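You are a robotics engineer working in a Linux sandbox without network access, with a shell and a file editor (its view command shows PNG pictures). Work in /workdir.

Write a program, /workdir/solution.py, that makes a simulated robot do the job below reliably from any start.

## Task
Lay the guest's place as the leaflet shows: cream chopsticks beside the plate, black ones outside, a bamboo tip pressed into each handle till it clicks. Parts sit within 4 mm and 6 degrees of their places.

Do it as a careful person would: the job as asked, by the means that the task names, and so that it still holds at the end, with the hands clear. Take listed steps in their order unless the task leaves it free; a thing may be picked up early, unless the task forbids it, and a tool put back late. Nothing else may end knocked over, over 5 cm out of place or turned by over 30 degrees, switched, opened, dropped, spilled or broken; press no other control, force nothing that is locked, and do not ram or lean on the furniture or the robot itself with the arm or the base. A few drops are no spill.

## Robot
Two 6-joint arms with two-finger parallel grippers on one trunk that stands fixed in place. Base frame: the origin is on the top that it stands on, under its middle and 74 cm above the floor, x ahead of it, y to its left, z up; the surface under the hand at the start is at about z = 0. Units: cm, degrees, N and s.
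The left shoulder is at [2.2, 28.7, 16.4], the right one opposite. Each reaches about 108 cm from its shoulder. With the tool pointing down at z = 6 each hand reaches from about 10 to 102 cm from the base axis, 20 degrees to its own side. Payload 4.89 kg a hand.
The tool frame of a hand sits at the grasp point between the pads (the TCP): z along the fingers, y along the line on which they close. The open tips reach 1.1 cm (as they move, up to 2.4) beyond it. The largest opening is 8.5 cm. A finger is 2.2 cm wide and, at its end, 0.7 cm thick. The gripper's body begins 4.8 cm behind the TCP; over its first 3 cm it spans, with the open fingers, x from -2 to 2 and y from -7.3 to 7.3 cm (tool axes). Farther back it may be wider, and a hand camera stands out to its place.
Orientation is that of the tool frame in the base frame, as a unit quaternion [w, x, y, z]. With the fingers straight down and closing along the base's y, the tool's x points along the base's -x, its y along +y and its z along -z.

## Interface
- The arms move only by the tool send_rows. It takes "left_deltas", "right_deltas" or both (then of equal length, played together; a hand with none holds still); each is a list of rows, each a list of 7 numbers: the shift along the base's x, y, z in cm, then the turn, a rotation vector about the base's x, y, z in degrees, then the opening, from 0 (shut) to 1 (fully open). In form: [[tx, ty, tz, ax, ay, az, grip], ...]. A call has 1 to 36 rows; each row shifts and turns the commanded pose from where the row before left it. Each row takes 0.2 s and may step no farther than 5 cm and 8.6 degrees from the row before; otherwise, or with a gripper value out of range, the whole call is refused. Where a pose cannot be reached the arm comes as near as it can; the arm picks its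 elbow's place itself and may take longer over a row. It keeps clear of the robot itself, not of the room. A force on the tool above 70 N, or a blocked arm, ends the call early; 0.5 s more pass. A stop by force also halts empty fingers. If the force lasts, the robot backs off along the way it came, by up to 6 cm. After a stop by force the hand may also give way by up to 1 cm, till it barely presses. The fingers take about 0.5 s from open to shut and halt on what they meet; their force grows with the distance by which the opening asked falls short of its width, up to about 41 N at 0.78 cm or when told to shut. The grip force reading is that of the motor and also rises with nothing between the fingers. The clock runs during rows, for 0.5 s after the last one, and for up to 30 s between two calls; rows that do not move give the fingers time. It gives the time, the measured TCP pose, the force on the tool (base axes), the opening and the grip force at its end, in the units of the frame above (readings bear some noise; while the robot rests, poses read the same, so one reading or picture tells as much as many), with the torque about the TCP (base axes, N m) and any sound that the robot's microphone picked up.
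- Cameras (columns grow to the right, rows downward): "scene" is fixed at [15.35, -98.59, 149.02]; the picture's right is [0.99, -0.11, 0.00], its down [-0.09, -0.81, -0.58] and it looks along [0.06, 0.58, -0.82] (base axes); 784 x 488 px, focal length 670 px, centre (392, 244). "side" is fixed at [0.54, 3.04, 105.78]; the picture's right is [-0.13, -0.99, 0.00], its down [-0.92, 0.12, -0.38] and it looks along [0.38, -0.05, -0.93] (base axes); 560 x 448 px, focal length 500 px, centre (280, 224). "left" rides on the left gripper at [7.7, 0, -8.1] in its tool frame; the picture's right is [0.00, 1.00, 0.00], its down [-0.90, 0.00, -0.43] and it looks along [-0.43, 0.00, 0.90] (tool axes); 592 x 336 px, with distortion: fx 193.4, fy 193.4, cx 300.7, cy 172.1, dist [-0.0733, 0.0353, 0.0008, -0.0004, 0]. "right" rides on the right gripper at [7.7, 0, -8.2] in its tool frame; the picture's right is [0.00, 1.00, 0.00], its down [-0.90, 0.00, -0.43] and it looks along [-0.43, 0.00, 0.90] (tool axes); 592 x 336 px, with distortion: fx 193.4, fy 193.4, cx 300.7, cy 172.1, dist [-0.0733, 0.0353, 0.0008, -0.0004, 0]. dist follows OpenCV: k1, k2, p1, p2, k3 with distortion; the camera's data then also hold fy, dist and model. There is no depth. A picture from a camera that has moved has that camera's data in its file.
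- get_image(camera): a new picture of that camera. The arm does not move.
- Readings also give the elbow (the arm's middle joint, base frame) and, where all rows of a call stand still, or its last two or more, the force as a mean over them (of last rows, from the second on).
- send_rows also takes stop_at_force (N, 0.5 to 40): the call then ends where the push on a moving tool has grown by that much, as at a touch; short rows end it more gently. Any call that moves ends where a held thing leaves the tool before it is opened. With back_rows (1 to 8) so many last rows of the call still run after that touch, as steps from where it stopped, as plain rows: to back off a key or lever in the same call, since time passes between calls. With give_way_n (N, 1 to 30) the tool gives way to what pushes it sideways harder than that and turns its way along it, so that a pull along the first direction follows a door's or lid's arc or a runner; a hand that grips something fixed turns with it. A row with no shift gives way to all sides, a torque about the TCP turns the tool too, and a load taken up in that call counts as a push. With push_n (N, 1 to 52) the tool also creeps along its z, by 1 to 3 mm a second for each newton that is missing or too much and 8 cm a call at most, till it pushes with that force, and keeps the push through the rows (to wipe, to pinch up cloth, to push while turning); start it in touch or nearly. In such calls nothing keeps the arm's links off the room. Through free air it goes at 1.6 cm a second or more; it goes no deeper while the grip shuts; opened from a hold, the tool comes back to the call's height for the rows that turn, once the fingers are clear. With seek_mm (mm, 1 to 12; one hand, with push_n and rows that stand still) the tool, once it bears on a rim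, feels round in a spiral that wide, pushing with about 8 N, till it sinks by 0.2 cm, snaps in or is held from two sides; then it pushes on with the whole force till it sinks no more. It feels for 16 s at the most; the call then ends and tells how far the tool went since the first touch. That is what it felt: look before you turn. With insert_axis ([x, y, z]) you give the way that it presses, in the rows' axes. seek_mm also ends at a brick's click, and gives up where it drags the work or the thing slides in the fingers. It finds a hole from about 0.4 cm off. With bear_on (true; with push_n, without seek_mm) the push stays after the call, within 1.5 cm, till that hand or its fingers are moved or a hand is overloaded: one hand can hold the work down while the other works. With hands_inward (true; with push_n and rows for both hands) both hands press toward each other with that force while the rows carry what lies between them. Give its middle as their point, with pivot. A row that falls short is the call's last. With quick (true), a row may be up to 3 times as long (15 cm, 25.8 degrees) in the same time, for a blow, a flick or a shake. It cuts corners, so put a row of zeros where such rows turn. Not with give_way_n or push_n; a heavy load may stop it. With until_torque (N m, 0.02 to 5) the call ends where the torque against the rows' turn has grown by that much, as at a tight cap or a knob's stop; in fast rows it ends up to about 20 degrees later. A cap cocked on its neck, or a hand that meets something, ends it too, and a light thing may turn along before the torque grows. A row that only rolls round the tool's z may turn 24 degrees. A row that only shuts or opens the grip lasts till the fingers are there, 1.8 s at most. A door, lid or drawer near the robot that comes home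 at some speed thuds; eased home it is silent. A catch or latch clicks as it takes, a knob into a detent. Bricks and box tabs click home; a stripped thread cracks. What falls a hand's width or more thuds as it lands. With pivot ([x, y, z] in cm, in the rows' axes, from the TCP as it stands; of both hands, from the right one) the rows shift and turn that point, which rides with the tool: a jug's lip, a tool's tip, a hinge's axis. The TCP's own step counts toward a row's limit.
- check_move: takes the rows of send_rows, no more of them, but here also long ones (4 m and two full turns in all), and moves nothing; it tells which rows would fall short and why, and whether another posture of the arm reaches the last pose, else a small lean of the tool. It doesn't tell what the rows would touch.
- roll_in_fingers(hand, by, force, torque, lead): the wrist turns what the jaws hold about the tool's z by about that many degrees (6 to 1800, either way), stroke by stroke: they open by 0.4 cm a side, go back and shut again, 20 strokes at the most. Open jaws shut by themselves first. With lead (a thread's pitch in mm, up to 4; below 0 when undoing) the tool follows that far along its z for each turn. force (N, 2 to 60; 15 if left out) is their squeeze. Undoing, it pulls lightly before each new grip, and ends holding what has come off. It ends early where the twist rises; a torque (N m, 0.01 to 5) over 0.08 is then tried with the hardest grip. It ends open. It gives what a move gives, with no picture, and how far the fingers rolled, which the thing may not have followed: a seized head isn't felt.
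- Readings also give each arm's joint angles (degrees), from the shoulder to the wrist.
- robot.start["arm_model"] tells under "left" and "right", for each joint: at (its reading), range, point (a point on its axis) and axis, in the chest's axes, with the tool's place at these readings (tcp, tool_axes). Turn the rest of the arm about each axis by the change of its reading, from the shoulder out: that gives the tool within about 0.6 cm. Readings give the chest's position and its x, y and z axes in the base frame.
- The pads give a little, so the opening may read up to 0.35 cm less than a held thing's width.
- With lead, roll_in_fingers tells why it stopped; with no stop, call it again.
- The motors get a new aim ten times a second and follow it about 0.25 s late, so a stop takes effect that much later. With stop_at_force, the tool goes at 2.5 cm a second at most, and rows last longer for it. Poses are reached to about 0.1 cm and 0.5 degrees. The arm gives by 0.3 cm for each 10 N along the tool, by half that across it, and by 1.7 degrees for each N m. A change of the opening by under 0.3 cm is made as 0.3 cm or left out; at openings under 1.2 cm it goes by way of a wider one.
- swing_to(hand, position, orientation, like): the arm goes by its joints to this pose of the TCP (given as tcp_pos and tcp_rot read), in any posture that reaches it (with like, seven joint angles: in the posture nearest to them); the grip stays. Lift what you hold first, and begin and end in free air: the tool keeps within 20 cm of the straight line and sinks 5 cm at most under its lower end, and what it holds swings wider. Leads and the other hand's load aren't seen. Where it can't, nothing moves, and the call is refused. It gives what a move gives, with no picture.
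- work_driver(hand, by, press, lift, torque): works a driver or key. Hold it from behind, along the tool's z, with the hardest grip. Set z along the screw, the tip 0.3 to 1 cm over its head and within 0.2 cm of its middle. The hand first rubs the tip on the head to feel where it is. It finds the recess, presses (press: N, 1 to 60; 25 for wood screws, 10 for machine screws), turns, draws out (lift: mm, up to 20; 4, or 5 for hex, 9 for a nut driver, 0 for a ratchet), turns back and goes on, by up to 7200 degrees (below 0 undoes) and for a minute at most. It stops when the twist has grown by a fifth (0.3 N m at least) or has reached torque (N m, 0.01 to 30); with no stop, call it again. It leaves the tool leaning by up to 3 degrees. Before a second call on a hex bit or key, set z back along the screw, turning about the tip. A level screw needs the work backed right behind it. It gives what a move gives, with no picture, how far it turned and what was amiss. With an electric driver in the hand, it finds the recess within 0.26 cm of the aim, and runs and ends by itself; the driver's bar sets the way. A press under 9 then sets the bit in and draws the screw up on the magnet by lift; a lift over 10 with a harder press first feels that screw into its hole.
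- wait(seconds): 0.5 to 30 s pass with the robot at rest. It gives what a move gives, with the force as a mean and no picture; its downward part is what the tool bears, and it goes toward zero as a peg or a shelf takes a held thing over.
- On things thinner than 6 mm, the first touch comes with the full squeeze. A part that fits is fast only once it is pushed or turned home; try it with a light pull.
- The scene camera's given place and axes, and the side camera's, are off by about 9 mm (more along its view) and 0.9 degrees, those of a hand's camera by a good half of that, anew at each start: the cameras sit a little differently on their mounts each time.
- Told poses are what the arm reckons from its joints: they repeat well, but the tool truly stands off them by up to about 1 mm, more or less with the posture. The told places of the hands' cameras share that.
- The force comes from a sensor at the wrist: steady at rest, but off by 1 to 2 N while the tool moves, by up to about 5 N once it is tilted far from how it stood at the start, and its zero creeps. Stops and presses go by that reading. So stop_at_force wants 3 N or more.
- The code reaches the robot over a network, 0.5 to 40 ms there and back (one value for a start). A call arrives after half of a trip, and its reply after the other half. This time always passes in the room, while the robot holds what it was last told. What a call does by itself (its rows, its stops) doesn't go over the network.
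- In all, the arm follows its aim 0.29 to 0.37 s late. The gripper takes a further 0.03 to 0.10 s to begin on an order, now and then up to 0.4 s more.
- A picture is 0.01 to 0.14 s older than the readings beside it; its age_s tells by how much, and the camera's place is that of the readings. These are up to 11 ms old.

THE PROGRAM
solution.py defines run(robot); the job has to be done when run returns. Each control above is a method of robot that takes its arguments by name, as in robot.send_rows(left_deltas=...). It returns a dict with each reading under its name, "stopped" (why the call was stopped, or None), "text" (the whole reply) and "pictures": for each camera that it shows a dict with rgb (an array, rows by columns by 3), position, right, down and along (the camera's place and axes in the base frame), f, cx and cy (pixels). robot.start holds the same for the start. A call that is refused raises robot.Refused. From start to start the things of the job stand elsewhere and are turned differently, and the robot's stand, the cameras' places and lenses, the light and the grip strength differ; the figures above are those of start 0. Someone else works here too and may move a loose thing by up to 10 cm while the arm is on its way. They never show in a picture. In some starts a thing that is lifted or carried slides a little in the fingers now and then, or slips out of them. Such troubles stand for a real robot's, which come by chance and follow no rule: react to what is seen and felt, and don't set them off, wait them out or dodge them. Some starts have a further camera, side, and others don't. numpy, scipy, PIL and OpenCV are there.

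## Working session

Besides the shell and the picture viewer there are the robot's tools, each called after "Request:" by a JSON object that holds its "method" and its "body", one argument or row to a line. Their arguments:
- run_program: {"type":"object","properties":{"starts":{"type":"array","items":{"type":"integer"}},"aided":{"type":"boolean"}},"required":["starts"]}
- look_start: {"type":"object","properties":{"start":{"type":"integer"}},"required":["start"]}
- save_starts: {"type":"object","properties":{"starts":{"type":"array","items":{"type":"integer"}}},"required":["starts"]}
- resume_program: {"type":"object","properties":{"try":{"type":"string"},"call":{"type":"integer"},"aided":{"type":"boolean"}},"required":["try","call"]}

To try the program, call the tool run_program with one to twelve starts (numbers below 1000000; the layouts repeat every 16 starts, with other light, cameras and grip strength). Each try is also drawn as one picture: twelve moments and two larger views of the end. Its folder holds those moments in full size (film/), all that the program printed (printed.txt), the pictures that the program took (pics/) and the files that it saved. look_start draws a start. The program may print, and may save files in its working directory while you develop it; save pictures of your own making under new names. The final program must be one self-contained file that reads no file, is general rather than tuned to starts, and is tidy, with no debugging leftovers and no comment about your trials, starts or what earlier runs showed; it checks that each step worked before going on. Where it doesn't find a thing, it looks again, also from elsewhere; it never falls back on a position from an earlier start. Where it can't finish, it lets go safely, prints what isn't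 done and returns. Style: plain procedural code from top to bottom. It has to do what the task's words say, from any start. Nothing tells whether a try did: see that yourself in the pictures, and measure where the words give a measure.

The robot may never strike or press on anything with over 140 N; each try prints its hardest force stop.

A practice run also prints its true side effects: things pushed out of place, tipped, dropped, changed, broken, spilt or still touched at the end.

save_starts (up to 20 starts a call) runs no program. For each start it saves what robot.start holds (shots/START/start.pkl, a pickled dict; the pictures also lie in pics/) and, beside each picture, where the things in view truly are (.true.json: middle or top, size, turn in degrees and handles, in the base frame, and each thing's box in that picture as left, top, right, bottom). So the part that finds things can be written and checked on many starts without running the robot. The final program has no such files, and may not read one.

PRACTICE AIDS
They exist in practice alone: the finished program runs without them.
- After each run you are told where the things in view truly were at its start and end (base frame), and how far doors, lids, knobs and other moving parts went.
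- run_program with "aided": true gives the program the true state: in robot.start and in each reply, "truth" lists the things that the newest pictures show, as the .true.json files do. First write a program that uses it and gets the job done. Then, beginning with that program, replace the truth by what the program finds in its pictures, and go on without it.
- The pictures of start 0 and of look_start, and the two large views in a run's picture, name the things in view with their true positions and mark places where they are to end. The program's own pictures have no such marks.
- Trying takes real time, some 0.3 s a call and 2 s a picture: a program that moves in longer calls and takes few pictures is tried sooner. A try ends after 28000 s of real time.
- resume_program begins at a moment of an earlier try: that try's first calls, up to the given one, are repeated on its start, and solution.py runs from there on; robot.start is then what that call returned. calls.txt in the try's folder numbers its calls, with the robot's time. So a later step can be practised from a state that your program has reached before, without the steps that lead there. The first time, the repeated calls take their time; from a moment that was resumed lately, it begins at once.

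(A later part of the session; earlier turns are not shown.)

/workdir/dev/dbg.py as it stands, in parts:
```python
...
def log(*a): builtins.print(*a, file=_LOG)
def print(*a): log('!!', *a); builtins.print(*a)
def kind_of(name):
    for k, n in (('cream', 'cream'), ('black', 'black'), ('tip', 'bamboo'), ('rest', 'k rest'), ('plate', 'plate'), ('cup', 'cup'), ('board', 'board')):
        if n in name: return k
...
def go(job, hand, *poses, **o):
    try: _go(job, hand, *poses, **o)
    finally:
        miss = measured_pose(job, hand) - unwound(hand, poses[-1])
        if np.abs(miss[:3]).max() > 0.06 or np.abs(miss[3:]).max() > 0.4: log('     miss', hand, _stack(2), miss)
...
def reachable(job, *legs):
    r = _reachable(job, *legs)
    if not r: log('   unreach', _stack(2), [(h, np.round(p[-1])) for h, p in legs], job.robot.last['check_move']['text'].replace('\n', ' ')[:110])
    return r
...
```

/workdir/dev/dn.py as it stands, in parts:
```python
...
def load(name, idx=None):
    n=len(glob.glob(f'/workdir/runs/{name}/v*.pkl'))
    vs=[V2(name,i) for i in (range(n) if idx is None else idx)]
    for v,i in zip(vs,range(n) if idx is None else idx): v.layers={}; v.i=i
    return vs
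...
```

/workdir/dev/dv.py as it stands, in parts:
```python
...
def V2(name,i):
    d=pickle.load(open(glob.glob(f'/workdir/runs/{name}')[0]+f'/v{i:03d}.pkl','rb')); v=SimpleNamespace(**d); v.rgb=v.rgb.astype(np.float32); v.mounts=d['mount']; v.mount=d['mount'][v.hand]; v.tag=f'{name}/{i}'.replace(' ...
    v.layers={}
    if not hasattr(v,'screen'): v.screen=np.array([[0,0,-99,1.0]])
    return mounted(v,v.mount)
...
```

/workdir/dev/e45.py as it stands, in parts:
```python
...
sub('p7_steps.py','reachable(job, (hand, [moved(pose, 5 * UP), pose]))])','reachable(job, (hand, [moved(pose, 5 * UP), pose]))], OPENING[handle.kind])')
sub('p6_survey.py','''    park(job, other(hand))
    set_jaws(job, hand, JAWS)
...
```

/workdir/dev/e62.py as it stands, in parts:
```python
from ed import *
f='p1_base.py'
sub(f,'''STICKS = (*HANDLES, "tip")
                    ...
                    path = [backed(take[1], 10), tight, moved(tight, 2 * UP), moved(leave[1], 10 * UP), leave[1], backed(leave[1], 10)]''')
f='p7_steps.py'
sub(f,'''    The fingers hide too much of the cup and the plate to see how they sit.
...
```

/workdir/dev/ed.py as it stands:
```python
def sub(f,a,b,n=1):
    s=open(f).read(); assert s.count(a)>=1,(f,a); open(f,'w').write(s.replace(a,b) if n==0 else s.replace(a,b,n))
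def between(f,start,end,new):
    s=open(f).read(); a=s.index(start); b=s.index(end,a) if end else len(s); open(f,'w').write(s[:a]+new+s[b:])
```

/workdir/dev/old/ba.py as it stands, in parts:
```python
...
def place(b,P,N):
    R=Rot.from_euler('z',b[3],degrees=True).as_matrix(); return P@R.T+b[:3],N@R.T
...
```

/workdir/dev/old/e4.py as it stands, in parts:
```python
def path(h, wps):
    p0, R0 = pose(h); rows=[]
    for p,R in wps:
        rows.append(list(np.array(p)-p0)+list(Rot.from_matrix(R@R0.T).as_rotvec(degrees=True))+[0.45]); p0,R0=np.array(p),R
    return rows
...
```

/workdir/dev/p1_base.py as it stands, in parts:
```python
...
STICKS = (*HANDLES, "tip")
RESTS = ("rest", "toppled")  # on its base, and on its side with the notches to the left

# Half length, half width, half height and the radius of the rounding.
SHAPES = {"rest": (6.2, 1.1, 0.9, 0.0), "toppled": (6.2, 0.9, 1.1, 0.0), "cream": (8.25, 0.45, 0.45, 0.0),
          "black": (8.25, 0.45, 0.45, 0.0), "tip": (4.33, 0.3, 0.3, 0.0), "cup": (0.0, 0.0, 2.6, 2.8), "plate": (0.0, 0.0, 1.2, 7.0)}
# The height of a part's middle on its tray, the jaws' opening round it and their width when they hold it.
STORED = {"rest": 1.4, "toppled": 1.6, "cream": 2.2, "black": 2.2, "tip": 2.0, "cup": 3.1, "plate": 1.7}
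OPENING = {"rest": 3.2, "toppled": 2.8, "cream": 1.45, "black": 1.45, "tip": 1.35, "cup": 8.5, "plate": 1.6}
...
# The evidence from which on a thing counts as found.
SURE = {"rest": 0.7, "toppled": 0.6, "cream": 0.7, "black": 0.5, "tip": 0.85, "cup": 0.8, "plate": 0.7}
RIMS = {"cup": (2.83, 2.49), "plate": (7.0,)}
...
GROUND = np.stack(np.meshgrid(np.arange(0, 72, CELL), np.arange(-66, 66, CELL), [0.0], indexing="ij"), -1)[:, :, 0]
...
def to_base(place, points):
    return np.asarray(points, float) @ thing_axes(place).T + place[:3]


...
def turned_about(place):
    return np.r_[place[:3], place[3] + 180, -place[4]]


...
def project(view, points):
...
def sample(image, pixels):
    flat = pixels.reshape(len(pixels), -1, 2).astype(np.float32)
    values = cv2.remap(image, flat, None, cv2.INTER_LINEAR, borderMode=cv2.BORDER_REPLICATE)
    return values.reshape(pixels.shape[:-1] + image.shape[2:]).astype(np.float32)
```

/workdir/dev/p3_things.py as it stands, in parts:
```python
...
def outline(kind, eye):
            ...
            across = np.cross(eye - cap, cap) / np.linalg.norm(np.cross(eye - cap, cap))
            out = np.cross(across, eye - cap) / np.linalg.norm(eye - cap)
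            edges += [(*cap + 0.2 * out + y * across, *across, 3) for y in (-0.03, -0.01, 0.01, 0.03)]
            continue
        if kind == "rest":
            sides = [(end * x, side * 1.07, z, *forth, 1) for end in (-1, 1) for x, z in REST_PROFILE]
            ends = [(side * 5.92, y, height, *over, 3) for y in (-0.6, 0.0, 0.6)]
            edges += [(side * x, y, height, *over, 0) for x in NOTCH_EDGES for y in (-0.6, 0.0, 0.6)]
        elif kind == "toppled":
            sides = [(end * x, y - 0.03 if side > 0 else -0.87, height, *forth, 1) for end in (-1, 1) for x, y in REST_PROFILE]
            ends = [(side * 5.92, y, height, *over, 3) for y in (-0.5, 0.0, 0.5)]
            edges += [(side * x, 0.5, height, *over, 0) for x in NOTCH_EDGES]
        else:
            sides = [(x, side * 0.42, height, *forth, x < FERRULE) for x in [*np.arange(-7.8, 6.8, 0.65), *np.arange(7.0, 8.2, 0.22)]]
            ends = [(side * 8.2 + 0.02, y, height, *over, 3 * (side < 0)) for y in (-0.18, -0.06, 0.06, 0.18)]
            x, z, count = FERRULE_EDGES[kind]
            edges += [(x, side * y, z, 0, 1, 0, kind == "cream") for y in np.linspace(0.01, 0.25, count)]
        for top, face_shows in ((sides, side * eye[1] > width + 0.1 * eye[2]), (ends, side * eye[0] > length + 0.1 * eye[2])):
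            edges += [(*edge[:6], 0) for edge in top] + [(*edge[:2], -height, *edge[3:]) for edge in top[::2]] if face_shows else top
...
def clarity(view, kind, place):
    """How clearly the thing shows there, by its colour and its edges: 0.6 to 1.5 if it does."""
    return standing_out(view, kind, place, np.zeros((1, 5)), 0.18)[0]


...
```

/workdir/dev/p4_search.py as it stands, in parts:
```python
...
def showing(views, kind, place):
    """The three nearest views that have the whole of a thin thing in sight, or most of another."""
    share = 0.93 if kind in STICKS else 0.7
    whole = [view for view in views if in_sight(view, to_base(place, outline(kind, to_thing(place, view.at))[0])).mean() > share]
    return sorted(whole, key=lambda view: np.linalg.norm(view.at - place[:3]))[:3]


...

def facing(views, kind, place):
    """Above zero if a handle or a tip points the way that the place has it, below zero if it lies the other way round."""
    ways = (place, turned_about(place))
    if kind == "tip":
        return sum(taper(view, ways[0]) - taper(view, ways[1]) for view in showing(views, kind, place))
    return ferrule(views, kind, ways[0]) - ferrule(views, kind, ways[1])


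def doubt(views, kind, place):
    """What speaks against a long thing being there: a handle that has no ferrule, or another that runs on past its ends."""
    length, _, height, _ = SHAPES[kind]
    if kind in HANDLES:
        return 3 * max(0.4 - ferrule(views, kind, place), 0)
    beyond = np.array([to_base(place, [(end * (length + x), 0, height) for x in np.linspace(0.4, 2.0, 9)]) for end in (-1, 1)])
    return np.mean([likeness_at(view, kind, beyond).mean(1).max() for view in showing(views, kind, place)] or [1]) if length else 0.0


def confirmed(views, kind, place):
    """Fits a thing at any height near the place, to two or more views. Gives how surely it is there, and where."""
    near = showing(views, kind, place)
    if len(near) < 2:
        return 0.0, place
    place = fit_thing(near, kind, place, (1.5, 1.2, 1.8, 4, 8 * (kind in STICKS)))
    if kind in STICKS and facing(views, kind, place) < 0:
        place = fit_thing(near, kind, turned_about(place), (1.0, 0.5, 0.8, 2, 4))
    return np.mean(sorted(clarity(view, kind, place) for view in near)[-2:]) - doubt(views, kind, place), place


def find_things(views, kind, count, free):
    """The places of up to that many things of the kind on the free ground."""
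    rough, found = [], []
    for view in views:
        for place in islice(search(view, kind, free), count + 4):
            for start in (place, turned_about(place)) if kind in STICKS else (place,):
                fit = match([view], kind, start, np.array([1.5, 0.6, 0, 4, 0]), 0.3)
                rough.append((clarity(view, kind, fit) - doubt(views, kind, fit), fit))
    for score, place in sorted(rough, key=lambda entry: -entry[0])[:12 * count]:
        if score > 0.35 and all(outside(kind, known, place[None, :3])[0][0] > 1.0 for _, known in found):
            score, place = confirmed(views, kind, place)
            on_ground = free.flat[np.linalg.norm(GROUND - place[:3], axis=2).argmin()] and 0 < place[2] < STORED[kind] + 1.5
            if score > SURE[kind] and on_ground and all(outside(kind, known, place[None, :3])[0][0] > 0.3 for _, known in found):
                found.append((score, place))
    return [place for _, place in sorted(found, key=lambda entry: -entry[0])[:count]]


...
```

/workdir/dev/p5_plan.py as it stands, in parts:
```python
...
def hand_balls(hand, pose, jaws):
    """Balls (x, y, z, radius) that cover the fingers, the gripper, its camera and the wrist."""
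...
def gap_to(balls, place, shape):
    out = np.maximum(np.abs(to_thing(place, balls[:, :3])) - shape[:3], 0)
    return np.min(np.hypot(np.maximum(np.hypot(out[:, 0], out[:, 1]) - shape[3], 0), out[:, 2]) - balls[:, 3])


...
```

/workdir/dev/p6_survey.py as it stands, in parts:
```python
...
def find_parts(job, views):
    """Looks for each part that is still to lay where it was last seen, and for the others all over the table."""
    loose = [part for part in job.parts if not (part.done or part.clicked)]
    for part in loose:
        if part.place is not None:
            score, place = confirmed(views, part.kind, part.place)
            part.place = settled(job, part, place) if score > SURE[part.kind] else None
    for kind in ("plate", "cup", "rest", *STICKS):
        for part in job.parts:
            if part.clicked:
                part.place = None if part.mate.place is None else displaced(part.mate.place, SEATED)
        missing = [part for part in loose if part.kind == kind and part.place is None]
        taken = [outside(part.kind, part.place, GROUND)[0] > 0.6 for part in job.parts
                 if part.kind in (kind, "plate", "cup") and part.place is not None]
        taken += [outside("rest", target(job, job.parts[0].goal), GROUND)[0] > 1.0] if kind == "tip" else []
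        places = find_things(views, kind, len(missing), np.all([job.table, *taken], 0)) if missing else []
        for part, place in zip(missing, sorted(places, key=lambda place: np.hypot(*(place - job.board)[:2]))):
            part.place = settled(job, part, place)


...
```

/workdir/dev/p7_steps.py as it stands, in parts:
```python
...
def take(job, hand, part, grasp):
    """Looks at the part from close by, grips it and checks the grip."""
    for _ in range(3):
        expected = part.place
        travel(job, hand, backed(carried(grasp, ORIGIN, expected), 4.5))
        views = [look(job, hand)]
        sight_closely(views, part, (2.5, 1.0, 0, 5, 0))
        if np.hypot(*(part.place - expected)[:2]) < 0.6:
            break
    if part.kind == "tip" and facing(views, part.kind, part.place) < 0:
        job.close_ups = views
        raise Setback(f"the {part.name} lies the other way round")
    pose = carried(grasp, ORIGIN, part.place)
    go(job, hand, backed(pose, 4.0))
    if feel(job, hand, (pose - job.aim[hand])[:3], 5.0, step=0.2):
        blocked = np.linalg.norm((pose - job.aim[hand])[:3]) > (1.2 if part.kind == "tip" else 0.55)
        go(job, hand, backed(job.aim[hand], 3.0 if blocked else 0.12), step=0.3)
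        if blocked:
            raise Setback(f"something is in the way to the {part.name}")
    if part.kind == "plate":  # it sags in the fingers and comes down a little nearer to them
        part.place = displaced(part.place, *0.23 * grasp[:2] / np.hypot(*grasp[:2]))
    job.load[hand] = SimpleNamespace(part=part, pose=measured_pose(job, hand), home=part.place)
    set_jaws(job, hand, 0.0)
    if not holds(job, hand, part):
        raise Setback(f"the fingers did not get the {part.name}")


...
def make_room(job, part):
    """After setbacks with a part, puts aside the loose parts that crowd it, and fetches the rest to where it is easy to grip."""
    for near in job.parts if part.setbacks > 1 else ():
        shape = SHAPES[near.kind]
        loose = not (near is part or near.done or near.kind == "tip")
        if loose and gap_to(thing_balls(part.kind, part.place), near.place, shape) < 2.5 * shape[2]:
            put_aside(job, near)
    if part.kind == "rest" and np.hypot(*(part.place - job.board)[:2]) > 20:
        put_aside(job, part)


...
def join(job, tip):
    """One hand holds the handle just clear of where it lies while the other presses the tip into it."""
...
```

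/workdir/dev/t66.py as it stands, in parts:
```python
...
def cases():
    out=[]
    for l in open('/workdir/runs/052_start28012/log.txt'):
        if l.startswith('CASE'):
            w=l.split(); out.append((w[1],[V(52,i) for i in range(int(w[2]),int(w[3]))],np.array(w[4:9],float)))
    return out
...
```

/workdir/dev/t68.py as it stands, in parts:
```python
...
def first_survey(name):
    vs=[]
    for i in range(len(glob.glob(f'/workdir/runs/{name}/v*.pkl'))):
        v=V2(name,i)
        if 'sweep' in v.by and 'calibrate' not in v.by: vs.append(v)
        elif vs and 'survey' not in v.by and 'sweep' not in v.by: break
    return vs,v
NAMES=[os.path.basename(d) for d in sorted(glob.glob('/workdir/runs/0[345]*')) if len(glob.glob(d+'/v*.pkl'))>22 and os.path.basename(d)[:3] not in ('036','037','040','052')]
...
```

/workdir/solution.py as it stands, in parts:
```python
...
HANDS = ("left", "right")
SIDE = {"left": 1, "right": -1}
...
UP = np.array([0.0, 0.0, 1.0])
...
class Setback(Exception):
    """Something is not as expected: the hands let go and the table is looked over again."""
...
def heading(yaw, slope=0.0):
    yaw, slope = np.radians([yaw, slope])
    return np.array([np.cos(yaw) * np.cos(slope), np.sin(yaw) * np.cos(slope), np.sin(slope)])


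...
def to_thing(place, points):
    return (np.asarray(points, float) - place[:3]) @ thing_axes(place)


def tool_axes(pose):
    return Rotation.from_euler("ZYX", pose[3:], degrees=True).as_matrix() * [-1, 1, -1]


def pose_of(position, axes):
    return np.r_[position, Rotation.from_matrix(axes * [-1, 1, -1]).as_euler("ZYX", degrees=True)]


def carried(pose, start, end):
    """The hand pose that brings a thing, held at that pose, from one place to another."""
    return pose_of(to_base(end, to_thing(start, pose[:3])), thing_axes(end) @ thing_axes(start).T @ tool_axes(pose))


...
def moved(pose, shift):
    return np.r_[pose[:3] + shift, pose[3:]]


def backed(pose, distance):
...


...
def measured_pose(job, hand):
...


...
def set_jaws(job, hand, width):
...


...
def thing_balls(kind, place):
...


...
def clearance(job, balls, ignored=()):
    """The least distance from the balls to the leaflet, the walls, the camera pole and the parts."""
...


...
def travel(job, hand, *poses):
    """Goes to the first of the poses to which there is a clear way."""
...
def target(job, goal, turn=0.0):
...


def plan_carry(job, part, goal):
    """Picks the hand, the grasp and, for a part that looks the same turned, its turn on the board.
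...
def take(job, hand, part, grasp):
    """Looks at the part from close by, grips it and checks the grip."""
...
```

```bash
cd /workdir/dev; python3 - <<'E'
from ed import *
sub('p1_base.py','''RESTS = ("rest", "toppled")  # on its base, and on its side with the notches to the left
''','''RESTS = ("rest", "toppled")  # the rest on its base, and on its side with the notches to the left
ONE_WAY = (*STICKS, "toppled")
''')
between('p1_base.py','SHAPES = {','# The height of a part','''SHAPES = {"rest": (6.2, 1.1, 0.9, 0.0), "toppled": (6.2, 0.9, 1.1, 0.0),
          "cream": (8.25, 0.45, 0.45, 0.0), "black": (8.25, 0.45, 0.45, 0.0), "tip": (4.33, 0.3, 0.3, 0.0),
          "cup": (0.0, 0.0, 2.6, 2.8), "plate": (0.0, 0.0, 1.2, 7.0)}
''')
sub('p1_base.py','"toppled": 0.6, "cream": 0.7','"toppled": 0.55, "cream": 0.7')
sub('p4_search.py','''def facing(views, kind, place):
    """Above zero if a handle or a tip points the way that the place has it, below zero if it lies the other way round."""
    ways = (place, turned_about(place))
''','''def notching(view, place):
    """How much more the notches stand out from the crests on a toppled rest's left than on its right (-1 to 1)."""
    rows = np.array([to_base(place, [(x, y, 1.0) for x in (-5.7, -4.5, -3.2, -1.9, 0, 1.9, 3.2, 4.5, 5.7)]) for y in (0.55, -0.45)])
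    colours = sample(view.rgb, project(view, rows))
    steps = np.abs(colours[:, 1::2] - (colours[:, :-1:2] + colours[:, 2::2]) / 2).sum(2)
    left, right = np.mean(steps / (steps + 40), 1)
    return left - right


def facing(views, kind, place):
    """Above zero if a thing with unlike ends or sides lies the way that the place has it, below zero if the other way round."""
    ways = (place, turned_about(place))
    if kind == "toppled":
        return np.mean([notching(view, place) for view in showing(views, kind, place)] or [0.0])
''')
sub('p4_search.py','''    """What speaks against a long thing being there: a handle that has no ferrule, or another that runs on past its ends."""
''','''    """What speaks against a long thing being there: no ferrule on a handle, no notches in a toppled rest's outline,
    or that it runs on past its ends."""
''')
sub('p4_search.py','''    beyond = np.array(''','''    if kind == "toppled":
        return 5 * max(0.42 - facing(views, kind, place), 0)
    beyond = np.array(''')
sub('p4_search.py','if kind in STICKS and facing(views, kind, place) < 0:','if kind in ONE_WAY and facing(views, kind, place) < 0:')
sub('p4_search.py','(1.5, 1.2, 1.8, 4, 8 * (kind in STICKS))','(1.5, 1.2, 1.8, 4, 8 * (kind in ONE_WAY))')
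sub('p4_search.py','turned_about(place)) if kind in STICKS else (place,)','turned_about(place)) if kind in ONE_WAY else (place,)')
sub('p6_survey.py','''    for part in loose:
        if part.place is not None:
''','''    for part in loose:
        if part.kind in RESTS and part.setbacks:  # it may have fallen on its side
            toppled = find_things(views, "toppled", 1, job.table)
            part.kind, part.place = ("toppled", toppled[0]) if toppled else ("rest", part.place)
        if part.place is not None:
''')
sub('p7_steps.py','''    if part.kind == "tip" and facing(views, part.kind, part.place) < 0:''','''    if part.kind in ("tip", "toppled") and facing(views, part.kind, part.place) < 0:''')
sub('p7_steps.py','np.hypot(*(part.place - job.board)[:2]) > 20:','np.hypot(*(part.place - job.board)[:2]) > 12:')
E
cat > t69.py <<'E'
from t68 import *
import dv
free=np.ones(GROUND.shape[:2],bool)
def cands(vs,kind,p):
    keep=dv.SURE[kind]; dv.SURE[kind]=0.2
    out=[]
    for f in find_things(vs,kind,2,free&(GROUND[...,0]<55)):
        near=showing(vs,kind,f); out.append((np.hypot(*(f-p)[:2])<1.5,round(float(np.mean(sorted(clarity(v,kind,f) for v in near)[-2:])-doubt(vs,kind,f)),2),f.round(0).astype(int).tolist()))
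    dv.SURE[kind]=keep
    return out
def one(name):
    vs,last=first_survey(name); p=last.parts[0][2]
    if p is None or not vs: return name,[],[]
    return name,cands(vs,'toppled',p),cands(vs,'rest',p)
def two(k):
    kind,vs,p=cases()[k]; t=time.time(); return kind,p,cands(vs,'toppled',p),cands(vs,'rest',p),round(time.time()-t)
if __name__=='__main__':
    with mp.Pool(2) as P:
        for r in P.imap(two,range(7)): print(*r)
        R=P.map(one,NAMES[::2])
    print('toppled false',sorted([(s,n,f) for n,a,b in R for ok,s,f in a])[::-1][:6])
    print('rest false',sorted([(s,n,f) for n,a,b in R for ok,s,f in b if not ok])[::-1][:6])
    print('rest true',sorted([s for n,a,b in R for ok,s,f in b if ok])[:5],len(R))
E
time python3 t69.py | sed 's/np.True_/T/g; s/np.False_/F/g'
```

```text
toppled [ 18.4  35.5   1.6 107.    0. ] [] [(F, 0.35, [21, -7, 1, 89, 0]), (F, 0.22, [22, 33, 2, 140, 0])] 22
toppled [31.7  8.   2.1 98.   0. ] [(T, 1.45, [32, 8, 3, 98, -2])] [(T, 0.95, [31, 8, 3, 98, 0]), (F, 0.46, [36, 9, 2, 46, 0])] 27
toppled [20.1 22.3  1.9 74.   0. ] [(T, 0.81, [20, 23, 2, 74, -7])] [(F, 0.51, [22, 23, 1, 94, 0]), (F, 0.44, [24, 24, 1, 125, 0])] 33
toppled [ 25.9   4.7   2.1 126.    0. ] [(T, 1.06, [26, 5, 2, 124, 7])] [(F, 0.48, [27, 6, 3, 154, 0]), (F, 0.35, [27, 11, 2, 53, 0])] 22
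toppled [20.2 38.3  1.6 86.   0. ] [(T, 0.91, [20, 39, 2, 86, 0])] [(T, 0.82, [20, 39, 2, 85, 0]), (F, 0.48, [36, 8, 0, 56, 0])] 31
toppled [  17.3   22.6    1.1 -156.     0. ] [(T, 0.8, [17, 23, 1, 205, 3])] [(F, 0.37, [29, 3, 2, 90, 0]), (F, 0.27, [34, 22, 0, 83, 0])] 30
rest [  24.7   11.4    1.9 -181.     0. ] [] [(T, 0.95, [25, 11, 2, -1, 0]), (F, 0.39, [27, 8, 0, 134, 0])] 12
toppled false [(0.29, '041_start227', [24, 41, 1, 96, 0])]
rest false [(0.5, '047_start41020', [22, 36, 1, 129, 0]), (0.49, '038_start12', [23, 36, 2, 127, 0]), (0.47, '041_start220', [22, 36, 1, 129, 0]), (0.46, '044_start52', [26, 35, 1, 128, 0]), (0.46, '041_start218', [27, 27, 1, 128, 0]), (0.46, '038_start5', [24, 30, 2, 133, 0])]
rest true [0.95, 0.98, 0.99, 1.02, 1.03] 39
real	8m47.077s
user	17m5.082s
sys	0m7.546s
```

```bash
cd /workdir/dev; cat > x70.py <<'E'

# ---- drop the rest and let the program recover (development only)
ROUNDS = 14; _DROPS = [0]; _lay2 = lay; _survey2 = survey
def _true_rest(job):
    for cam in ('left', 'right', 'scene'):
        for t in job.robot.get_image(camera=cam).get('truth') or []:
            if kind_of(t['name']) == 'rest': return t
def survey(job):
    n = _N[0]
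    try: _survey2(job)
    finally:
        ts = [t for k in range(n, _N[0]) for t in pickle.load(open(f'v{k:03d}.pkl', 'rb'))['truth'] if kind_of(t['name']) == 'rest']
        r = job.parts[0]
        if ts and _DROPS[0]:
            log('CASE', r.kind, n, _N[0], *ts[-1]['centre'], ts[-1]['yaw'], ts[-1]['tilt'])
            print(f"{_N[0] - n} views: true {ts[-1]['centre']} {ts[-1]['yaw']:.0f} tilt {ts[-1]['tilt']:.0f}; {r.kind} {None if r.place is None else r.place.round(1).tolist()}")
def lay(job, part):
    _lay2(job, part)
    if _DROPS[0]: print('laid, tilt', _true_rest(job)['tilt'])
    if _DROPS[0] == 2 or job.reply['t'] > 1300: raise Stop
    rng = np.random.default_rng(_DROPS[0] + int(job.robot.start['pictures']['scene']['rgb'][::7, ::7].astype(int).sum()))
    lean = 80 * _DROPS[0]
    for _ in range(40):
        p = np.r_[rng.uniform(17, 34), job.board[1] + rng.uniform(4 if lean else 19, 24), 8.5 if lean else 4.0]; yaw = rng.uniform(-40, 40) if lean else rng.uniform(-70, 70)
        if clearance(job, thing_balls('rest', np.r_[p[:2], 2, yaw, 0]), [part]) < 1.5 + 2 * bool(lean): continue
        spot = (*to_thing(job.board, p), yaw - job.board[3], 0)
        try: hand, grasp, turn = plan_carry(job, part, spot); break
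        except Setback: pass
    else: raise Stop
    take(job, hand, part, grasp); go(job, hand, moved(job.aim[hand], 2 * UP))
    end = carried(job.load[hand].pose, part.place, target(job, spot, turn)); travel(job, hand, end)
    if lean:
        R = Rotation.from_rotvec(lean * heading(yaw) * SIDE[hand] * -1, degrees=True).as_matrix()
        rolled = [pose_of(p + Q @ (end[:3] - p), Q @ tool_axes(end)) for Q in (R,)]
        if reachable(job, (hand, rolled)): go(job, hand, *rolled)
    job.load[hand] = None; set_jaws(job, hand, 5.5); go(job, hand, backed(job.aim[hand], 5))
    if lean: go(job, hand, moved(job.aim[hand], 8 * UP), moved(end, 14 * UP))
    _DROPS[0] += 1; part.setbacks = 0
    raise Setback('dropped on purpose')
def _verdict(job): pass
E
cat p[0-9]_*.py dbg.py x70.py > ../solution.py; python3 -c "import ast;ast.parse(open('/workdir/solution.py').read())"
```

```text
(no output)
```

Request:
{"method": "run_program", "body": {
  "starts": [50034,50035,50036,50040],
  "aided": true
}}

```text
start 50034: the program ran to its end; ended at 409 s after 277 calls; force stops 0; side effects: none; picture: runs/053_start50034/film.png
truly, at the start (base frame, cm): lacquer place board middle [37.6, 9.5, 0.7], turned -90.0 degrees; chopstick rest middle [25.4, 44.8, 1.4], turned -88.0 degrees; bone plate middle [42.5, 42.2, 1.7], turned -88.0 degrees; handleless cup middle [30.6, 34.0, 3.1], turned -88.0 degrees; cream chopstick handle middle [30.8, -14.9, 2.2], turned -91.0 degrees; cream chopstick handle middle [30.7, -19.9, 2.2], turned -91.0 degrees; black chopstick handle middle [30.6, -24.9, 2.2], turned -91.0 degrees; black chopstick handle middle [30.5, -29.9, 2.2], turned -91.0 degrees; bamboo tip middle [45.9, -15.3, 2.0], turned -91.0 degrees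; bamboo tip middle [45.8, -20.3, 2.0], turned -91.0 degrees; bamboo tip middle [45.7, -25.2, 2.0], turned -91.0 degrees; bamboo tip middle [45.6, -30.3, 2.0], turned -91.0 degrees; place setting leaflet middle [65.3, 10.9, 13.3], turned -93.0 degrees; chopstick tray middle [36.6, -22.6, 1.1], turned -91.0 degrees; china tray middle [36.5, 42.0, 0.7], turned -88.0 degrees
truly, at the end (base frame, cm): lacquer place board middle [37.6, 9.5, 0.7], turned -90.0 degrees; chopstick rest middle [43.1, 1.3, 1.9], turned -90.0 degrees; bone plate middle [42.5, 42.2, 1.7], turned -88.0 degrees; handleless cup middle [32.3, 37.9, 3.1], turned -91.0 degrees; cream chopstick handle middle [30.8, -14.9, 2.2], turned -91.0 degrees; cream chopstick handle middle [30.7, -19.9, 2.2], turned -91.0 degrees; black chopstick handle middle [30.6, -24.9, 2.2], turned -91.0 degrees; black chopstick handle middle [30.5, -29.9, 2.2], turned -91.0 degrees; bamboo tip middle [45.9, -15.3, 2.0], turned -91.0 degrees; bamboo tip middle [45.8, -20.3, 2.0], turned -91.0 degrees; bamboo tip middle [45.7, -25.2, 2.0], turned -91.0 degrees; bamboo tip middle [45.6, -30.3, 2.0], turned -91.0 degrees; place setting leaflet middle [65.3, 10.9, 13.3], turned -93.0 degrees; chopstick tray middle [36.6, -22.6, 1.1], turned -91.0 degrees; china tray middle [36.5, 42.0, 0.7], turned -88.0 degrees
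Setback: dropped on purpose.
11 views: true [26.7, 30.2, 2.2] -68 tilt 7; rest [26.8, 30.2, 2.1, 108.8, 0.0]
laid, tilt 0
Setback: dropped on purpose.
11 views: true [28.4, 17.6, 1.9] -34 tilt 0; rest [28.4, 17.6, 1.8, 145.5, 0.0]
laid, tilt 0
calls {'send_rows': 136, 'check_move': 82, 'get_image': 59} real 601 cpu 70

start 50035: the program ran to its end; ended at 435 s after 279 calls; force stops 0; side effects: none; picture: runs/053_start50035/film.png
truly, at the start (base frame, cm): lacquer place board middle [32.2, 3.7, 0.7], turned -91.0 degrees; chopstick rest middle [24.0, 40.5, 1.4], turned -84.0 degrees; bone plate middle [41.2, 39.0, 1.7], turned -84.0 degrees; handleless cup middle [29.8, 30.1, 3.1], turned -84.0 degrees; cream chopstick handle middle [24.8, -21.6, 2.2], turned -90.0 degrees; cream chopstick handle middle [24.9, -26.6, 2.2], turned -90.0 degrees; black chopstick handle middle [24.9, -31.6, 2.2], turned -90.0 degrees; black chopstick handle middle [24.9, -36.6, 2.2], turned -90.0 degrees; bamboo tip middle [39.9, -21.6, 2.0], turned -89.0 degrees; bamboo tip middle [40.0, -26.6, 2.0], turned -89.0 degrees; bamboo tip middle [40.0, -31.5, 2.0], turned -90.0 degrees; bamboo tip middle [40.0, -36.6, 2.0], turned -89.0 degrees; place setting leaflet middle [60.8, -0.1, 13.3], turned -89.0 degrees; china tray middle [35.2, 38.4, 0.7], turned -84.0 degrees; chopstick tray middle [30.8, -29.1, 1.1], turned -90.0 degrees
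truly, at the end (base frame, cm): lacquer place board middle [32.3, 3.9, 0.7], turned -92.0 degrees; chopstick rest middle [37.5, -4.4, 1.9], turned -92.0 degrees; bone plate middle [41.2, 39.0, 1.7], turned -84.0 degrees; handleless cup middle [32.7, 30.9, 3.1], turned -87.0 degrees; cream chopstick handle middle [24.8, -21.6, 2.2], turned -90.0 degrees; cream chopstick handle middle [24.9, -26.6, 2.2], turned -90.0 degrees; black chopstick handle middle [24.9, -31.6, 2.2], turned -90.0 degrees; black chopstick handle middle [24.9, -36.6, 2.2], turned -90.0 degrees; bamboo tip middle [39.9, -21.6, 2.0], turned -89.0 degrees; bamboo tip middle [40.0, -26.6, 2.0], turned -89.0 degrees; bamboo tip middle [40.0, -31.5, 2.0], turned -90.0 degrees; bamboo tip middle [40.0, -36.6, 2.0], turned -89.0 degrees; place setting leaflet middle [60.8, -0.1, 13.3], turned -89.0 degrees; chopstick tray middle [30.8, -29.1, 1.1], turned -90.0 degrees; china tray middle [35.2, 38.4, 0.7], turned -84.0 degrees
Setback: dropped on purpose.
11 views: true [22.4, 25.8, 2.2] 149 tilt 0; rest [22.4, 25.8, 2.1, 148.7, 0.0]
laid, tilt 0
Setback: dropped on purpose.
11 views: true [19.2, 10.5, 1.9] 54 tilt 0; rest [19.1, 10.5, 1.8, 53.8, 0.0]
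laid, tilt 0
calls {'send_rows': 138, 'check_move': 82, 'get_image': 59} real 666 cpu 69

start 50036: the program ran to its end; ended at 605 s after 403 calls; force stops 0; side effects: none; picture: runs/053_start50036/film.png
truly, at the start (base frame, cm): lacquer place board middle [31.0, 4.3, 0.7], turned -92.0 degrees; chopstick rest middle [23.6, 42.5, 1.4], turned -91.0 degrees; bone plate middle [40.6, 39.0, 1.7], turned -91.0 degrees; handleless cup middle [28.3, 31.4, 3.1], turned -91.0 degrees; cream chopstick handle middle [26.3, -20.2, 2.2], turned -92.0 degrees; cream chopstick handle middle [26.2, -25.2, 2.2], turned -92.0 degrees; black chopstick handle middle [26.0, -30.2, 2.2], turned -92.0 degrees; black chopstick handle middle [25.8, -35.2, 2.2], turned -92.0 degrees; bamboo tip middle [41.4, -20.8, 2.0], turned -92.0 degrees; bamboo tip middle [41.2, -25.8, 2.0], turned -92.0 degrees; bamboo tip middle [41.1, -30.7, 2.0], turned -92.0 degrees; bamboo tip middle [40.9, -35.8, 2.0], turned -92.0 degrees; place setting leaflet middle [61.1, -0.7, 13.3], turned -90.0 degrees; china tray middle [34.6, 39.1, 0.7], turned -91.0 degrees
truly, at the end (base frame, cm): lacquer place board middle [31.1, 4.4, 0.7], turned -93.0 degrees; chopstick rest middle [36.4, -4.0, 1.9], turned -93.0 degrees; bone plate middle [40.6, 39.0, 1.7], turned -91.0 degrees; handleless cup middle [36.4, 11.2, 3.6], turned -96.0 degrees; cream chopstick handle middle [26.3, -20.2, 2.2], turned -92.0 degrees; cream chopstick handle middle [26.2, -25.2, 2.2], turned -92.0 degrees; black chopstick handle middle [26.0, -30.2, 2.2], turned -92.0 degrees; black chopstick handle middle [25.8, -35.2, 2.2], turned -92.0 degrees; bamboo tip middle [41.4, -20.8, 2.0], turned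 -92.0 degrees; bamboo tip middle [41.2, -25.8, 2.0], turned -92.0 degrees; bamboo tip middle [41.1, -30.7, 2.0], turned -92.0 degrees; bamboo tip middle [40.9, -35.8, 2.0], turned -92.0 degrees; place setting leaflet middle [61.3, -0.8, 13.3], turned -90.0 degrees; chopstick tray middle [32.0, -27.9, 1.1], turned -92.0 degrees; china tray middle [34.6, 39.1, 0.7], turned -91.0 degrees; battery candle middle [23.6, -16.0, -19.7], turned -90.0 degrees
Setback: dropped on purpose.
11 views: true [22.8, 26.0, 2.2] -63 tilt 2; rest [22.8, 26.0, 2.0, 117.3, 0.0]
laid, tilt 0
Setback: dropped on purpose.
11 views: true [28.1, 18.2, 2.1] -116 tilt 90; toppled [28.1, 18.0, 2.1, 244.7, 0.7]
Setback: the right hand did not arrive (stopped in row 4 (right hand): the held thing left the tool; the commanded pose is now the measured one).
11 views: true [28.0, 18.1, 2.1] -116 tilt 90; toppled [28.0, 18.0, 2.0, 244.2, 0.8]
11 views: true [23.9, 10.2, 1.9] 1 tilt 0; rest [24.0, 10.2, 1.9, 1.1, 0.0]
laid, tilt 0
calls {'send_rows': 199, 'check_move': 121, 'get_image': 83} real 903 cpu 78

start 50040: the program ran to its end; ended at 478 s after 317 calls; force stops 0; side effects: none; picture: runs/053_start50040/film.png
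truly, at the start (base frame, cm): lacquer place board middle [32.6, 3.7, 0.7], turned -88.0 degrees; chopstick rest middle [23.8, 43.0, 1.4], turned -90.0 degrees; bone plate middle [40.8, 39.7, 1.7], turned -90.0 degrees; handleless cup middle [28.6, 32.0, 3.1], turned -90.0 degrees; cream chopstick handle middle [26.9, -21.6, 2.2], turned -93.0 degrees; cream chopstick handle middle [26.7, -26.6, 2.2], turned -93.0 degrees; black chopstick handle middle [26.5, -31.6, 2.2], turned -93.0 degrees; black chopstick handle middle [26.2, -36.6, 2.2], turned -93.0 degrees; bamboo tip middle [42.0, -22.4, 2.0], turned -93.0 degrees; bamboo tip middle [41.8, -27.4, 2.0], turned -93.0 degrees; bamboo tip middle [41.5, -32.3, 2.0], turned -93.0 degrees; bamboo tip middle [41.3, -37.4, 2.0], turned -93.0 degrees; place setting leaflet middle [59.7, 2.0, 13.3], turned -92.0 degrees; china tray middle [34.8, 39.8, 0.7], turned -90.0 degrees; chopstick tray middle [32.5, -29.4, 1.1], turned -93.0 degrees
truly, at the end (base frame, cm): lacquer place board middle [32.6, 3.7, 0.7], turned -88.0 degrees; chopstick rest middle [38.2, -4.3, 2.1], turned 92.0 degrees; bone plate middle [40.8, 39.7, 1.7], turned -90.0 degrees; handleless cup middle [28.6, 32.0, 3.1], turned -90.0 degrees; cream chopstick handle middle [26.9, -21.6, 2.2], turned -93.0 degrees; cream chopstick handle middle [26.7, -26.6, 2.2], turned -93.0 degrees; black chopstick handle middle [26.5, -31.6, 2.2], turned -93.0 degrees; black chopstick handle middle [26.2, -36.6, 2.2], turned -93.0 degrees; bamboo tip middle [42.0, -22.4, 2.0], turned -93.0 degrees; bamboo tip middle [41.8, -27.4, 2.0], turned -93.0 degrees; bamboo tip middle [41.5, -32.3, 2.0], turned -93.0 degrees; bamboo tip middle [41.3, -37.4, 2.0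], turned -93.0 degrees; place setting leaflet middle [59.7, 2.0, 13.3], turned -92.0 degrees; chopstick tray middle [32.5, -29.4, 1.1], turned -93.0 degrees; china tray middle [34.8, 39.8, 0.7], turned -90.0 degrees
Setback: dropped on purpose.
11 views: true [33.4, 25.6, 0.9] -8 tilt 0; rest [33.5, 25.6, 0.8, 171.5, 0.0]
laid, tilt 0
Setback: dropped on purpose.
11 views: true [33.9, 9.6, 2.1] -148 tilt 90; toppled [34.1, 9.7, 1.9, 212.0, -0.2]
11 views: true [37.2, 11.7, 1.9] -178 tilt 0; rest [37.2, 11.7, 1.4, 181.8, 0.0]
laid, tilt 11
calls {'send_rows': 156, 'check_move': 92, 'get_image': 69} real 705 cpu 70
```

```bash
cd /workdir/runs/053_start50040; grep -v "unreach\|miss \|stock" log.txt | tail -22 | cut -c1-200; for s in 50034 50035; do echo == $s; cd ../053_start$s; python3 - <<'E'
import pickle,glob
last=None
for f in sorted(glob.glob('v*.pkl')):
    d=pickle.load(open(f,'rb'))
    for t in d['truth']:
        if 'cup' in t['name'] and t['centre']!=last: last=t['centre']; print(f,d['t'],d['by'],last)
E
grep "stopped" log.txt | grep -v set_down | cut -c1-200; done
```

```text
  [v060 right sweep survey call 286]
  [v061 right sweep survey call 289]
  [v062 right sweep survey call 292]
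  [v063 right sweep survey call 295]
   board [ 32.67   3.6    1.   -88.51   0.  ] mount {'left': array([ 0.29,  0.22,  0.4 , -0.31, -0.35,  0.15]), 'right': array([ 0.63, -0.  ,  0.36,  0.5 , -0.48, -0.14])} cpu 8 leaf [57.16  3.38 13.1
CASE rest 53 64 37.2 11.7 1.9 -178.0 0
!! 11 views: true [37.2, 11.7, 1.9] -178 tilt 0; rest [37.2, 11.7, 1.4, 181.8, 0.0]
== make_room chopstick rest [ 37.24  11.68   1.4  181.79   0.  ] t 434.6
== lay chopstick rest [ 37.24  11.68   1.4  181.79   0.  ] t 434.6
   plan ('right', array([ 1.08,  0.  ,  2.32,  0.  , 25.  ,  0.  ]), 180)
  [v064 right take carry lay call 301]
     sight rest moved [0.32 0.01 0.   0.07 0.  ] err [ 0.29  0.02 -0.5  -0.15  0.  ] clar [1.18]
     feel right ['take'] asked 3.96 went 4.05 aside [-0.09  0.02 -0.04] False [-1.   0.3  0.4]
  [v065 right set_down carry lay call 308]
     sight rest moved [-0.35 -0.14  0.   -0.39  0.  ] err [-0.13 -0.03 -0.46 -0.76 -0.23] clar [1.07]
  >> 472.1 right set_down carry lay : stopped in row 23 (right hand): touch [ 1.2 -0.2  0.4] 2.21
     feel right ['set_down'] asked 2.76 went 2.12 aside [ 0.07 -0.03 -0.  ] True [ 1.2 -0.2  0.4]
  [v066 right inspect lay call 316]
     sight rest moved [ 0.1  -0.02  0.   -0.17  0.  ] err [ -0.1   -0.05  -0.18  -0.94 -11.  ] clar [1.32]
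     inspect chopstick rest True [-0.07 -0.01] board err [-0.   -0.07] true [-0.06 -0.07]
!! laid, tilt 11
!! calls {'send_rows': 156, 'check_move': 92, 'get_image': 69} real 705 cpu 70
== 50034
v000.pkl 12.0 ['find_board', 'survey'] [30.6, 34.0, 3.1]
v020.pkl 113.6 ['take', 'carry', 'lay'] [32.3, 37.9, 3.1]
get_image keys ['stopped', 'text', 'taken', 'truth', 'pictures']
== 50035
v000.pkl 12.7 ['find_board', 'survey'] [29.8, 30.1, 3.1]
v020.pkl 114.5 ['take', 'carry', 'lay'] [32.7, 30.9, 3.1]
get_image keys ['stopped', 'text', 'taken', 'truth', 'pictures']
```

```bash
cd /workdir/dev; cat > t71.py <<'E'
from dv import *
for s in ('053_start50034','053_start50035'):
    a,b=V2(s,19),V2(s,20); cup=[p for n,k,p in b.parts if k=='cup'][0]
    print(s,a.hand,a.pose,b.hand,b.pose,cup)
    for w in (3.2,):
        print(min(gap_to(hand_balls(b.hand,p,w),cup,SHAPES['cup']) for p in np.linspace(a.pose,b.pose,400)))
    print([ (t['name'][:9],t['centre']) for t in b.truth if kind_of(t['name']) in ('cup','plate','rest')])
    print(''.join(l for l in open(f'/workdir/runs/{s}/calls.txt') if 90<float(l.split()[1])<116).replace('\n',' | ').replace('check_move','c').replace('send_rows','S'))
E
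python3 t71.py; for d in ../runs/04[4-9]* ../runs/05*; do python3 - $d <<'E'
import pickle,glob,sys
last={}
for f in sorted(glob.glob(sys.argv[1]+'/v*.pkl'))[:23]:
    d=pickle.load(open(f,'rb'))
    for t in d['truth']:
        n=t['name']
        if 'cup' in n or 'plate' in n or 'k rest' in n:
            if n in last and 'take' in d['by'] and max(abs(a-b) for a,b in zip(last[n],t['centre']))>0.5 and 'rest' not in n: print(sys.argv[1][8:],f[-8:-4],n,last[n],t['centre'])
            last[n]=t['centre']
E
done
```

```text
053_start50034 right [ 39.58 -40.04  20.88 -89.92   8.19  -0.08] right [ 25.5   41.84   7.89 -88.25  24.83   0.05] [30.62 33.95  3.1   3.04  0.  ]
0.6447320139873639
[('chopstick', [25.4, 44.8, 1.4]), ('bone plat', [42.5, 42.2, 1.7]), ('handleles', [32.3, 37.9, 3.1])]
69 104.0 s c | 70 106.9 s S | 71 108.1 s S | 72 108.1 s c | 73 108.2 s c | 74 113.6 s S | 75 113.6 s get_image | 76 114.5 s S | 
053_start50035 right [ 34.18 -45.76  20.85 -89.92   8.35  -0.08] right [ 24.21  37.39   7.84 -84.54  24.61  -0.05] [29.83 30.    3.1   3.27  0.  ]
0.6938883101408787
[('chopstick', [24.0, 40.5, 1.4]), ('bone plat', [41.2, 39.0, 1.7]), ('handleles', [32.7, 30.9, 3.1])]
69 104.9 s c | 70 107.7 s S | 71 109.0 s S | 72 109.0 s c | 73 109.0 s c | 74 114.5 s S | 75 114.5 s get_image | 76 115.4 s S | 
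049_start50005 v020 handleless cup [25.9, 26.5, 3.1] [28.6, 27.8, 3.1]
053_start50034 v020 handleless cup [30.6, 34.0, 3.1] [32.3, 37.9, 3.1]
053_start50035 v020 handleless cup [29.8, 30.1, 3.1] [32.7, 30.9, 3.1]
```

```bash
cd /workdir/dev; cat > t71.py <<'E'
from dv import *
rows=[]
for d in sorted(glob.glob('/workdir/runs/04[1-9]*')+glob.glob('/workdir/runs/05[013]*')):
    s=os.path.basename(d); n=len(glob.glob(d+'/v*.pkl')); prev=None
    for i in range(min(n,40)):
        b=pickle.load(open(f'{d}/v{i:03d}.pkl','rb'))
        if 'take' in b['by']:
            a=prev; cups=[p for n,k,p in b['parts'] if k=='cup']
            if a['hand']!=b['hand']: break
            cup=cups[0]; P=np.linspace(a['pose'],b['pose'],200)
            g=[gap_to(hand_balls(b['hand'],p,3.2),cup,SHAPES['cup']) for p in P]; k=int(np.argmin(g))
            balls=hand_balls(b['hand'],P[k],3.2); j=int(np.argmin([gap_to(x[None],cup,SHAPES['cup']) for x in balls]))
            t=[x['centre'] for x in b['truth'] if 'cup' in x['name']]
            rows.append((round(g[k],2),s,j,round(float(np.hypot(*(np.array(t[0])-cup[:3])[:2])),1) if t else None,round(b['t']-a['t'],1)))
            break
        prev=b
for r in sorted(rows): print(r[0],r[1].replace('_start','s'),'ball',r[2],'moved',r[3],'dt',r[4],end=' | ')
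E
python3 t71.py; grep -h "plan (" ../runs/04[89]_start50005/log.txt | head -4; sed -n 66,78p ../runs/048_start50005/calls.txt | tr '\n' '|'; echo; sed -n 66,78p ../runs/049_start50005/calls.txt | tr '\n' '|'
```

```text
-0.36 047s44013 ball 1 moved 0.7 dt 39.6 | -0.21 051s50028 ball 1 moved 0.1 dt 38.1 | -0.2 048s28012 ball 1 moved 0.1 dt 39.9 | -0.16 047s40012 ball 1 moved 0.1 dt 11.6 | -0.14 050s50028 ball 1 moved 0.0 dt 39.9 | -0.13 049s28012 ball 1 moved 0.1 dt 39.8 | 0.08 049s50013 ball 1 moved 0.0 dt 39.8 | 0.09 048s50013 ball 1 moved 0.0 dt 39.7 | 0.18 047s41020 ball 1 moved 0.0 dt 11.5 | 0.18 047s43020 ball 1 moved 0.1 dt 38.6 | 0.19 047s28012 ball 1 moved 0.1 dt 11.3 | 0.2 047s42012 ball 1 moved 0.1 dt 39.7 | 0.21 041s220 ball 1 moved None dt 10.9 | 0.42 041s217 ball 1 moved None dt 38.2 | 0.54 041s223 ball 1 moved None dt 39.1 | 0.55 044s55 ball 1 moved 0.0 dt 39.6 | 0.56 041s221 ball 1 moved None dt 38.8 | 0.56 044s52 ball 1 moved 0.1 dt 39.8 | 0.57 044s48 ball 1 moved 0.1 dt 39.7 | 0.58 043s52 ball 1 moved 0.1 dt 38.8 | 0.58 043s58 ball 1 moved 0.1 dt 39.7 | 0.58 048s50018 ball 1 moved 0.1 dt 39.9 | 0.58 050s50021 ball 1 moved 0.1 dt 39.7 | 0.59 041s216 ball 1 moved None dt 39.5 | 0.59 047s46005 ball 1 moved 0.1 dt 38.7 | 0.59 048s50007 ball 1 moved 0.1 dt 39.9 | 0.59 049s50000 ball 1 moved 0.1 dt 39.8 | 0.59 049s50007 ball 1 moved 0.1 dt 39.9 | 0.59 050s50023 ball 1 moved 0.1 dt 40.1 | 0.59 050s50032 ball 1 moved 0.0 dt 39.7 | 0.6 043s49 ball 1 moved 0.1 dt 39.5 | 0.6 047s45021 ball 1 moved 0.1 dt 39.9 | 0.61 041s218 ball 1 moved None dt 39.7 | 0.62 049s50005 ball 1 moved 3.0 dt 39.6 | 0.63 043s48 ball 1 moved 0.1 dt 39.1 | 0.63 044s58 ball 1 moved 0.1 dt 39.7 | 0.63 048s50000 ball 1 moved 0.1 dt 39.7 | 0.64 051s50021 ball 1 moved 0.1 dt 39.6 | 0.64 053s50036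 ball 1 moved 0.1 dt 39.8 | 0.64 053s50040 ball 1 moved 0.0 dt 39.8 | 0.65 049s50018 ball 1 moved 0.1 dt 40.0 | 0.65 053s50034 ball 1 moved 4.3 dt 39.6 | 0.68 048s50005 ball 1 moved 0.0 dt 39.5 | 0.7 053s50035 ball 1 moved 3.0 dt 39.7 | 0.72 041s227 ball 1 moved None dt 39.8 | 0.73 041s222 ball 1 moved None dt 39.8 | 0.74 041s243 ball 1 moved None dt 38.1 | 0.77 044s51 ball 1 moved 0.1 dt 39.1 | 0.78 043s51 ball 1 moved 0.1 dt 37.5 | 0.8 041s219 ball 1 moved None dt 39.7 |    plan ('right', array([ -1.08,   0.  ,   2.32, 180.  ,  25.  ,   0.  ]), 180)
   plan ('left', array([ 5.55,  0.  ,  2.35,  0.  , 45.  ,  0.  ]), 0)
   plan ('right', array([  4.48,   0.85,   2.61,  -8.2 ,  23.7 , -19.72]), 0)
   plan ('right', array([ -1.08,   0.  ,   2.32, 180.  ,  25.  ,   0.  ]), 180)
66 72.8 s check_move|67 74.4 s send_rows|68 74.4 s get_image|69 104.4 s check_move|70 107.3 s send_rows|71 108.5 s send_rows|72 108.6 s check_move|73 108.6 s check_move|74 113.9 s send_rows|75 113.9 s get_image|76 114.8 s send_rows|77 119.4 s send_rows|78 120.5 s send_rows|
66 72.3 s check_move|67 73.9 s send_rows|68 73.9 s get_image|69 103.9 s check_move|70 106.8 s send_rows|71 108.0 s send_rows|72 108.1 s check_move|73 108.2 s check_move|74 113.5 s send_rows|75 113.5 s get_image|76 114.5 s send_rows|77 119.3 s send_rows|78 120.3 s send_rows|
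```

```bash
cd /workdir/dev; cat > x72.py <<'E'

def run(robot):
    job = SimpleNamespace(robot=robot, reply=robot.get_image(camera='right'), heard_click=False, aim={}, grip={'left': 1.0, 'right': 3.2 / 8.5})
    job.reply = {**robot.start, **job.reply}
    job.reply = robot.wait(seconds=0.5)
    for hand in HANDS: job.aim[hand] = measured_pose(job, hand)
    cup = lambda: [t['centre'] for c in ('right', 'scene') for t in robot.get_image(camera=c).get('truth') or [] if 'cup' in t['name']][:1]
    print(job.aim['right'].round(1), cup())
    end = np.array([25.5, 41.84, 7.89, -88.25, 24.83, 0.05])
    go(job, 'right', moved(end, 7 * UP)); print('high', cup())
    go(job, 'right', end, step=1.0); print('down', cup())
E
cat p[0-9]_*.py x72.py > ../solution.py
```

```text
(no output)
```

Request:
{"method": "resume_program", "body": {
  "try": "053_start50034",
  "call": 73,
  "aided": true
}}

```text
start 50034: the program ran to its end; ended at 118 s after 10 calls; force stops 0; side effects: none; picture: runs/054_start50034/film.png
truly, at the start (base frame, cm): lacquer place board middle [37.6, 9.5, 0.7], turned -90.0 degrees; chopstick rest middle [25.4, 44.8, 1.4], turned -88.0 degrees; bone plate middle [42.5, 42.2, 1.7], turned -88.0 degrees; handleless cup middle [30.6, 34.0, 3.1], turned -88.0 degrees; cream chopstick handle middle [30.8, -14.9, 2.2], turned -91.0 degrees; cream chopstick handle middle [30.7, -19.9, 2.2], turned -91.0 degrees; black chopstick handle middle [30.6, -24.9, 2.2], turned -91.0 degrees; black chopstick handle middle [30.5, -29.9, 2.2], turned -91.0 degrees; bamboo tip middle [45.9, -15.3, 2.0], turned -91.0 degrees; bamboo tip middle [45.8, -20.3, 2.0], turned -91.0 degrees; bamboo tip middle [45.7, -25.2, 2.0], turned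 -91.0 degrees; bamboo tip middle [45.6, -30.3, 2.0], turned -91.0 degrees; place setting leaflet middle [65.3, 10.9, 13.3], turned -93.0 degrees; chopstick tray middle [36.6, -22.6, 1.1], turned -91.0 degrees; china tray middle [36.5, 42.0, 0.7], turned -88.0 degrees
truly, at the end (base frame, cm): lacquer place board middle [37.6, 9.5, 0.7], turned -90.0 degrees; chopstick rest middle [25.4, 44.8, 1.4], turned -88.0 degrees; bone plate middle [42.5, 42.2, 1.7], turned -88.0 degrees; handleless cup middle [30.6, 34.0, 3.1], turned -88.0 degrees; cream chopstick handle middle [30.8, -14.9, 2.2], turned -91.0 degrees; cream chopstick handle middle [30.7, -19.9, 2.2], turned -91.0 degrees; black chopstick handle middle [30.6, -24.9, 2.2], turned -91.0 degrees; black chopstick handle middle [30.5, -29.9, 2.2], turned -91.0 degrees; bamboo tip middle [45.9, -15.3, 2.0], turned -91.0 degrees; bamboo tip middle [45.8, -20.3, 2.0], turned -91.0 degrees; bamboo tip middle [45.7, -25.2, 2.0], turned -91.0 degrees; bamboo tip middle [45.6, -30.3, 2.0], turned -91.0 degrees; china tray middle [36.5, 42.0, 0.7], turned -88.0 degrees; hot pot leaflet middle [67.9, -7.0, 89.3], turned -90.0 degrees
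[ 39.6 -40.   20.9 -89.9   8.1  -0.2] [[30.6, 34.0, 3.1]]
high [[30.6, 34.0, 3.1]]
down [[30.6, 34.0, 3.1]]
```

```bash
cd /workdir/dev; python3 - <<'E'
s=open('x72.py').read()
a=s.index("    go(job, 'right', moved(end, 7")
s=s[:a]+'''    start = job.aim['right']
    for up in (2.0, 1.2, 0.6, 0.0, -0.3):
        go(job, 'right', moved(end, up * UP)); print(up, cup())
        go(job, 'right', moved(end, 10 * UP), start)
'''
open('x72.py','w').write(s)
E
cat p[0-9]_*.py x72.py > ../solution.py
```

```text
(no output)
```

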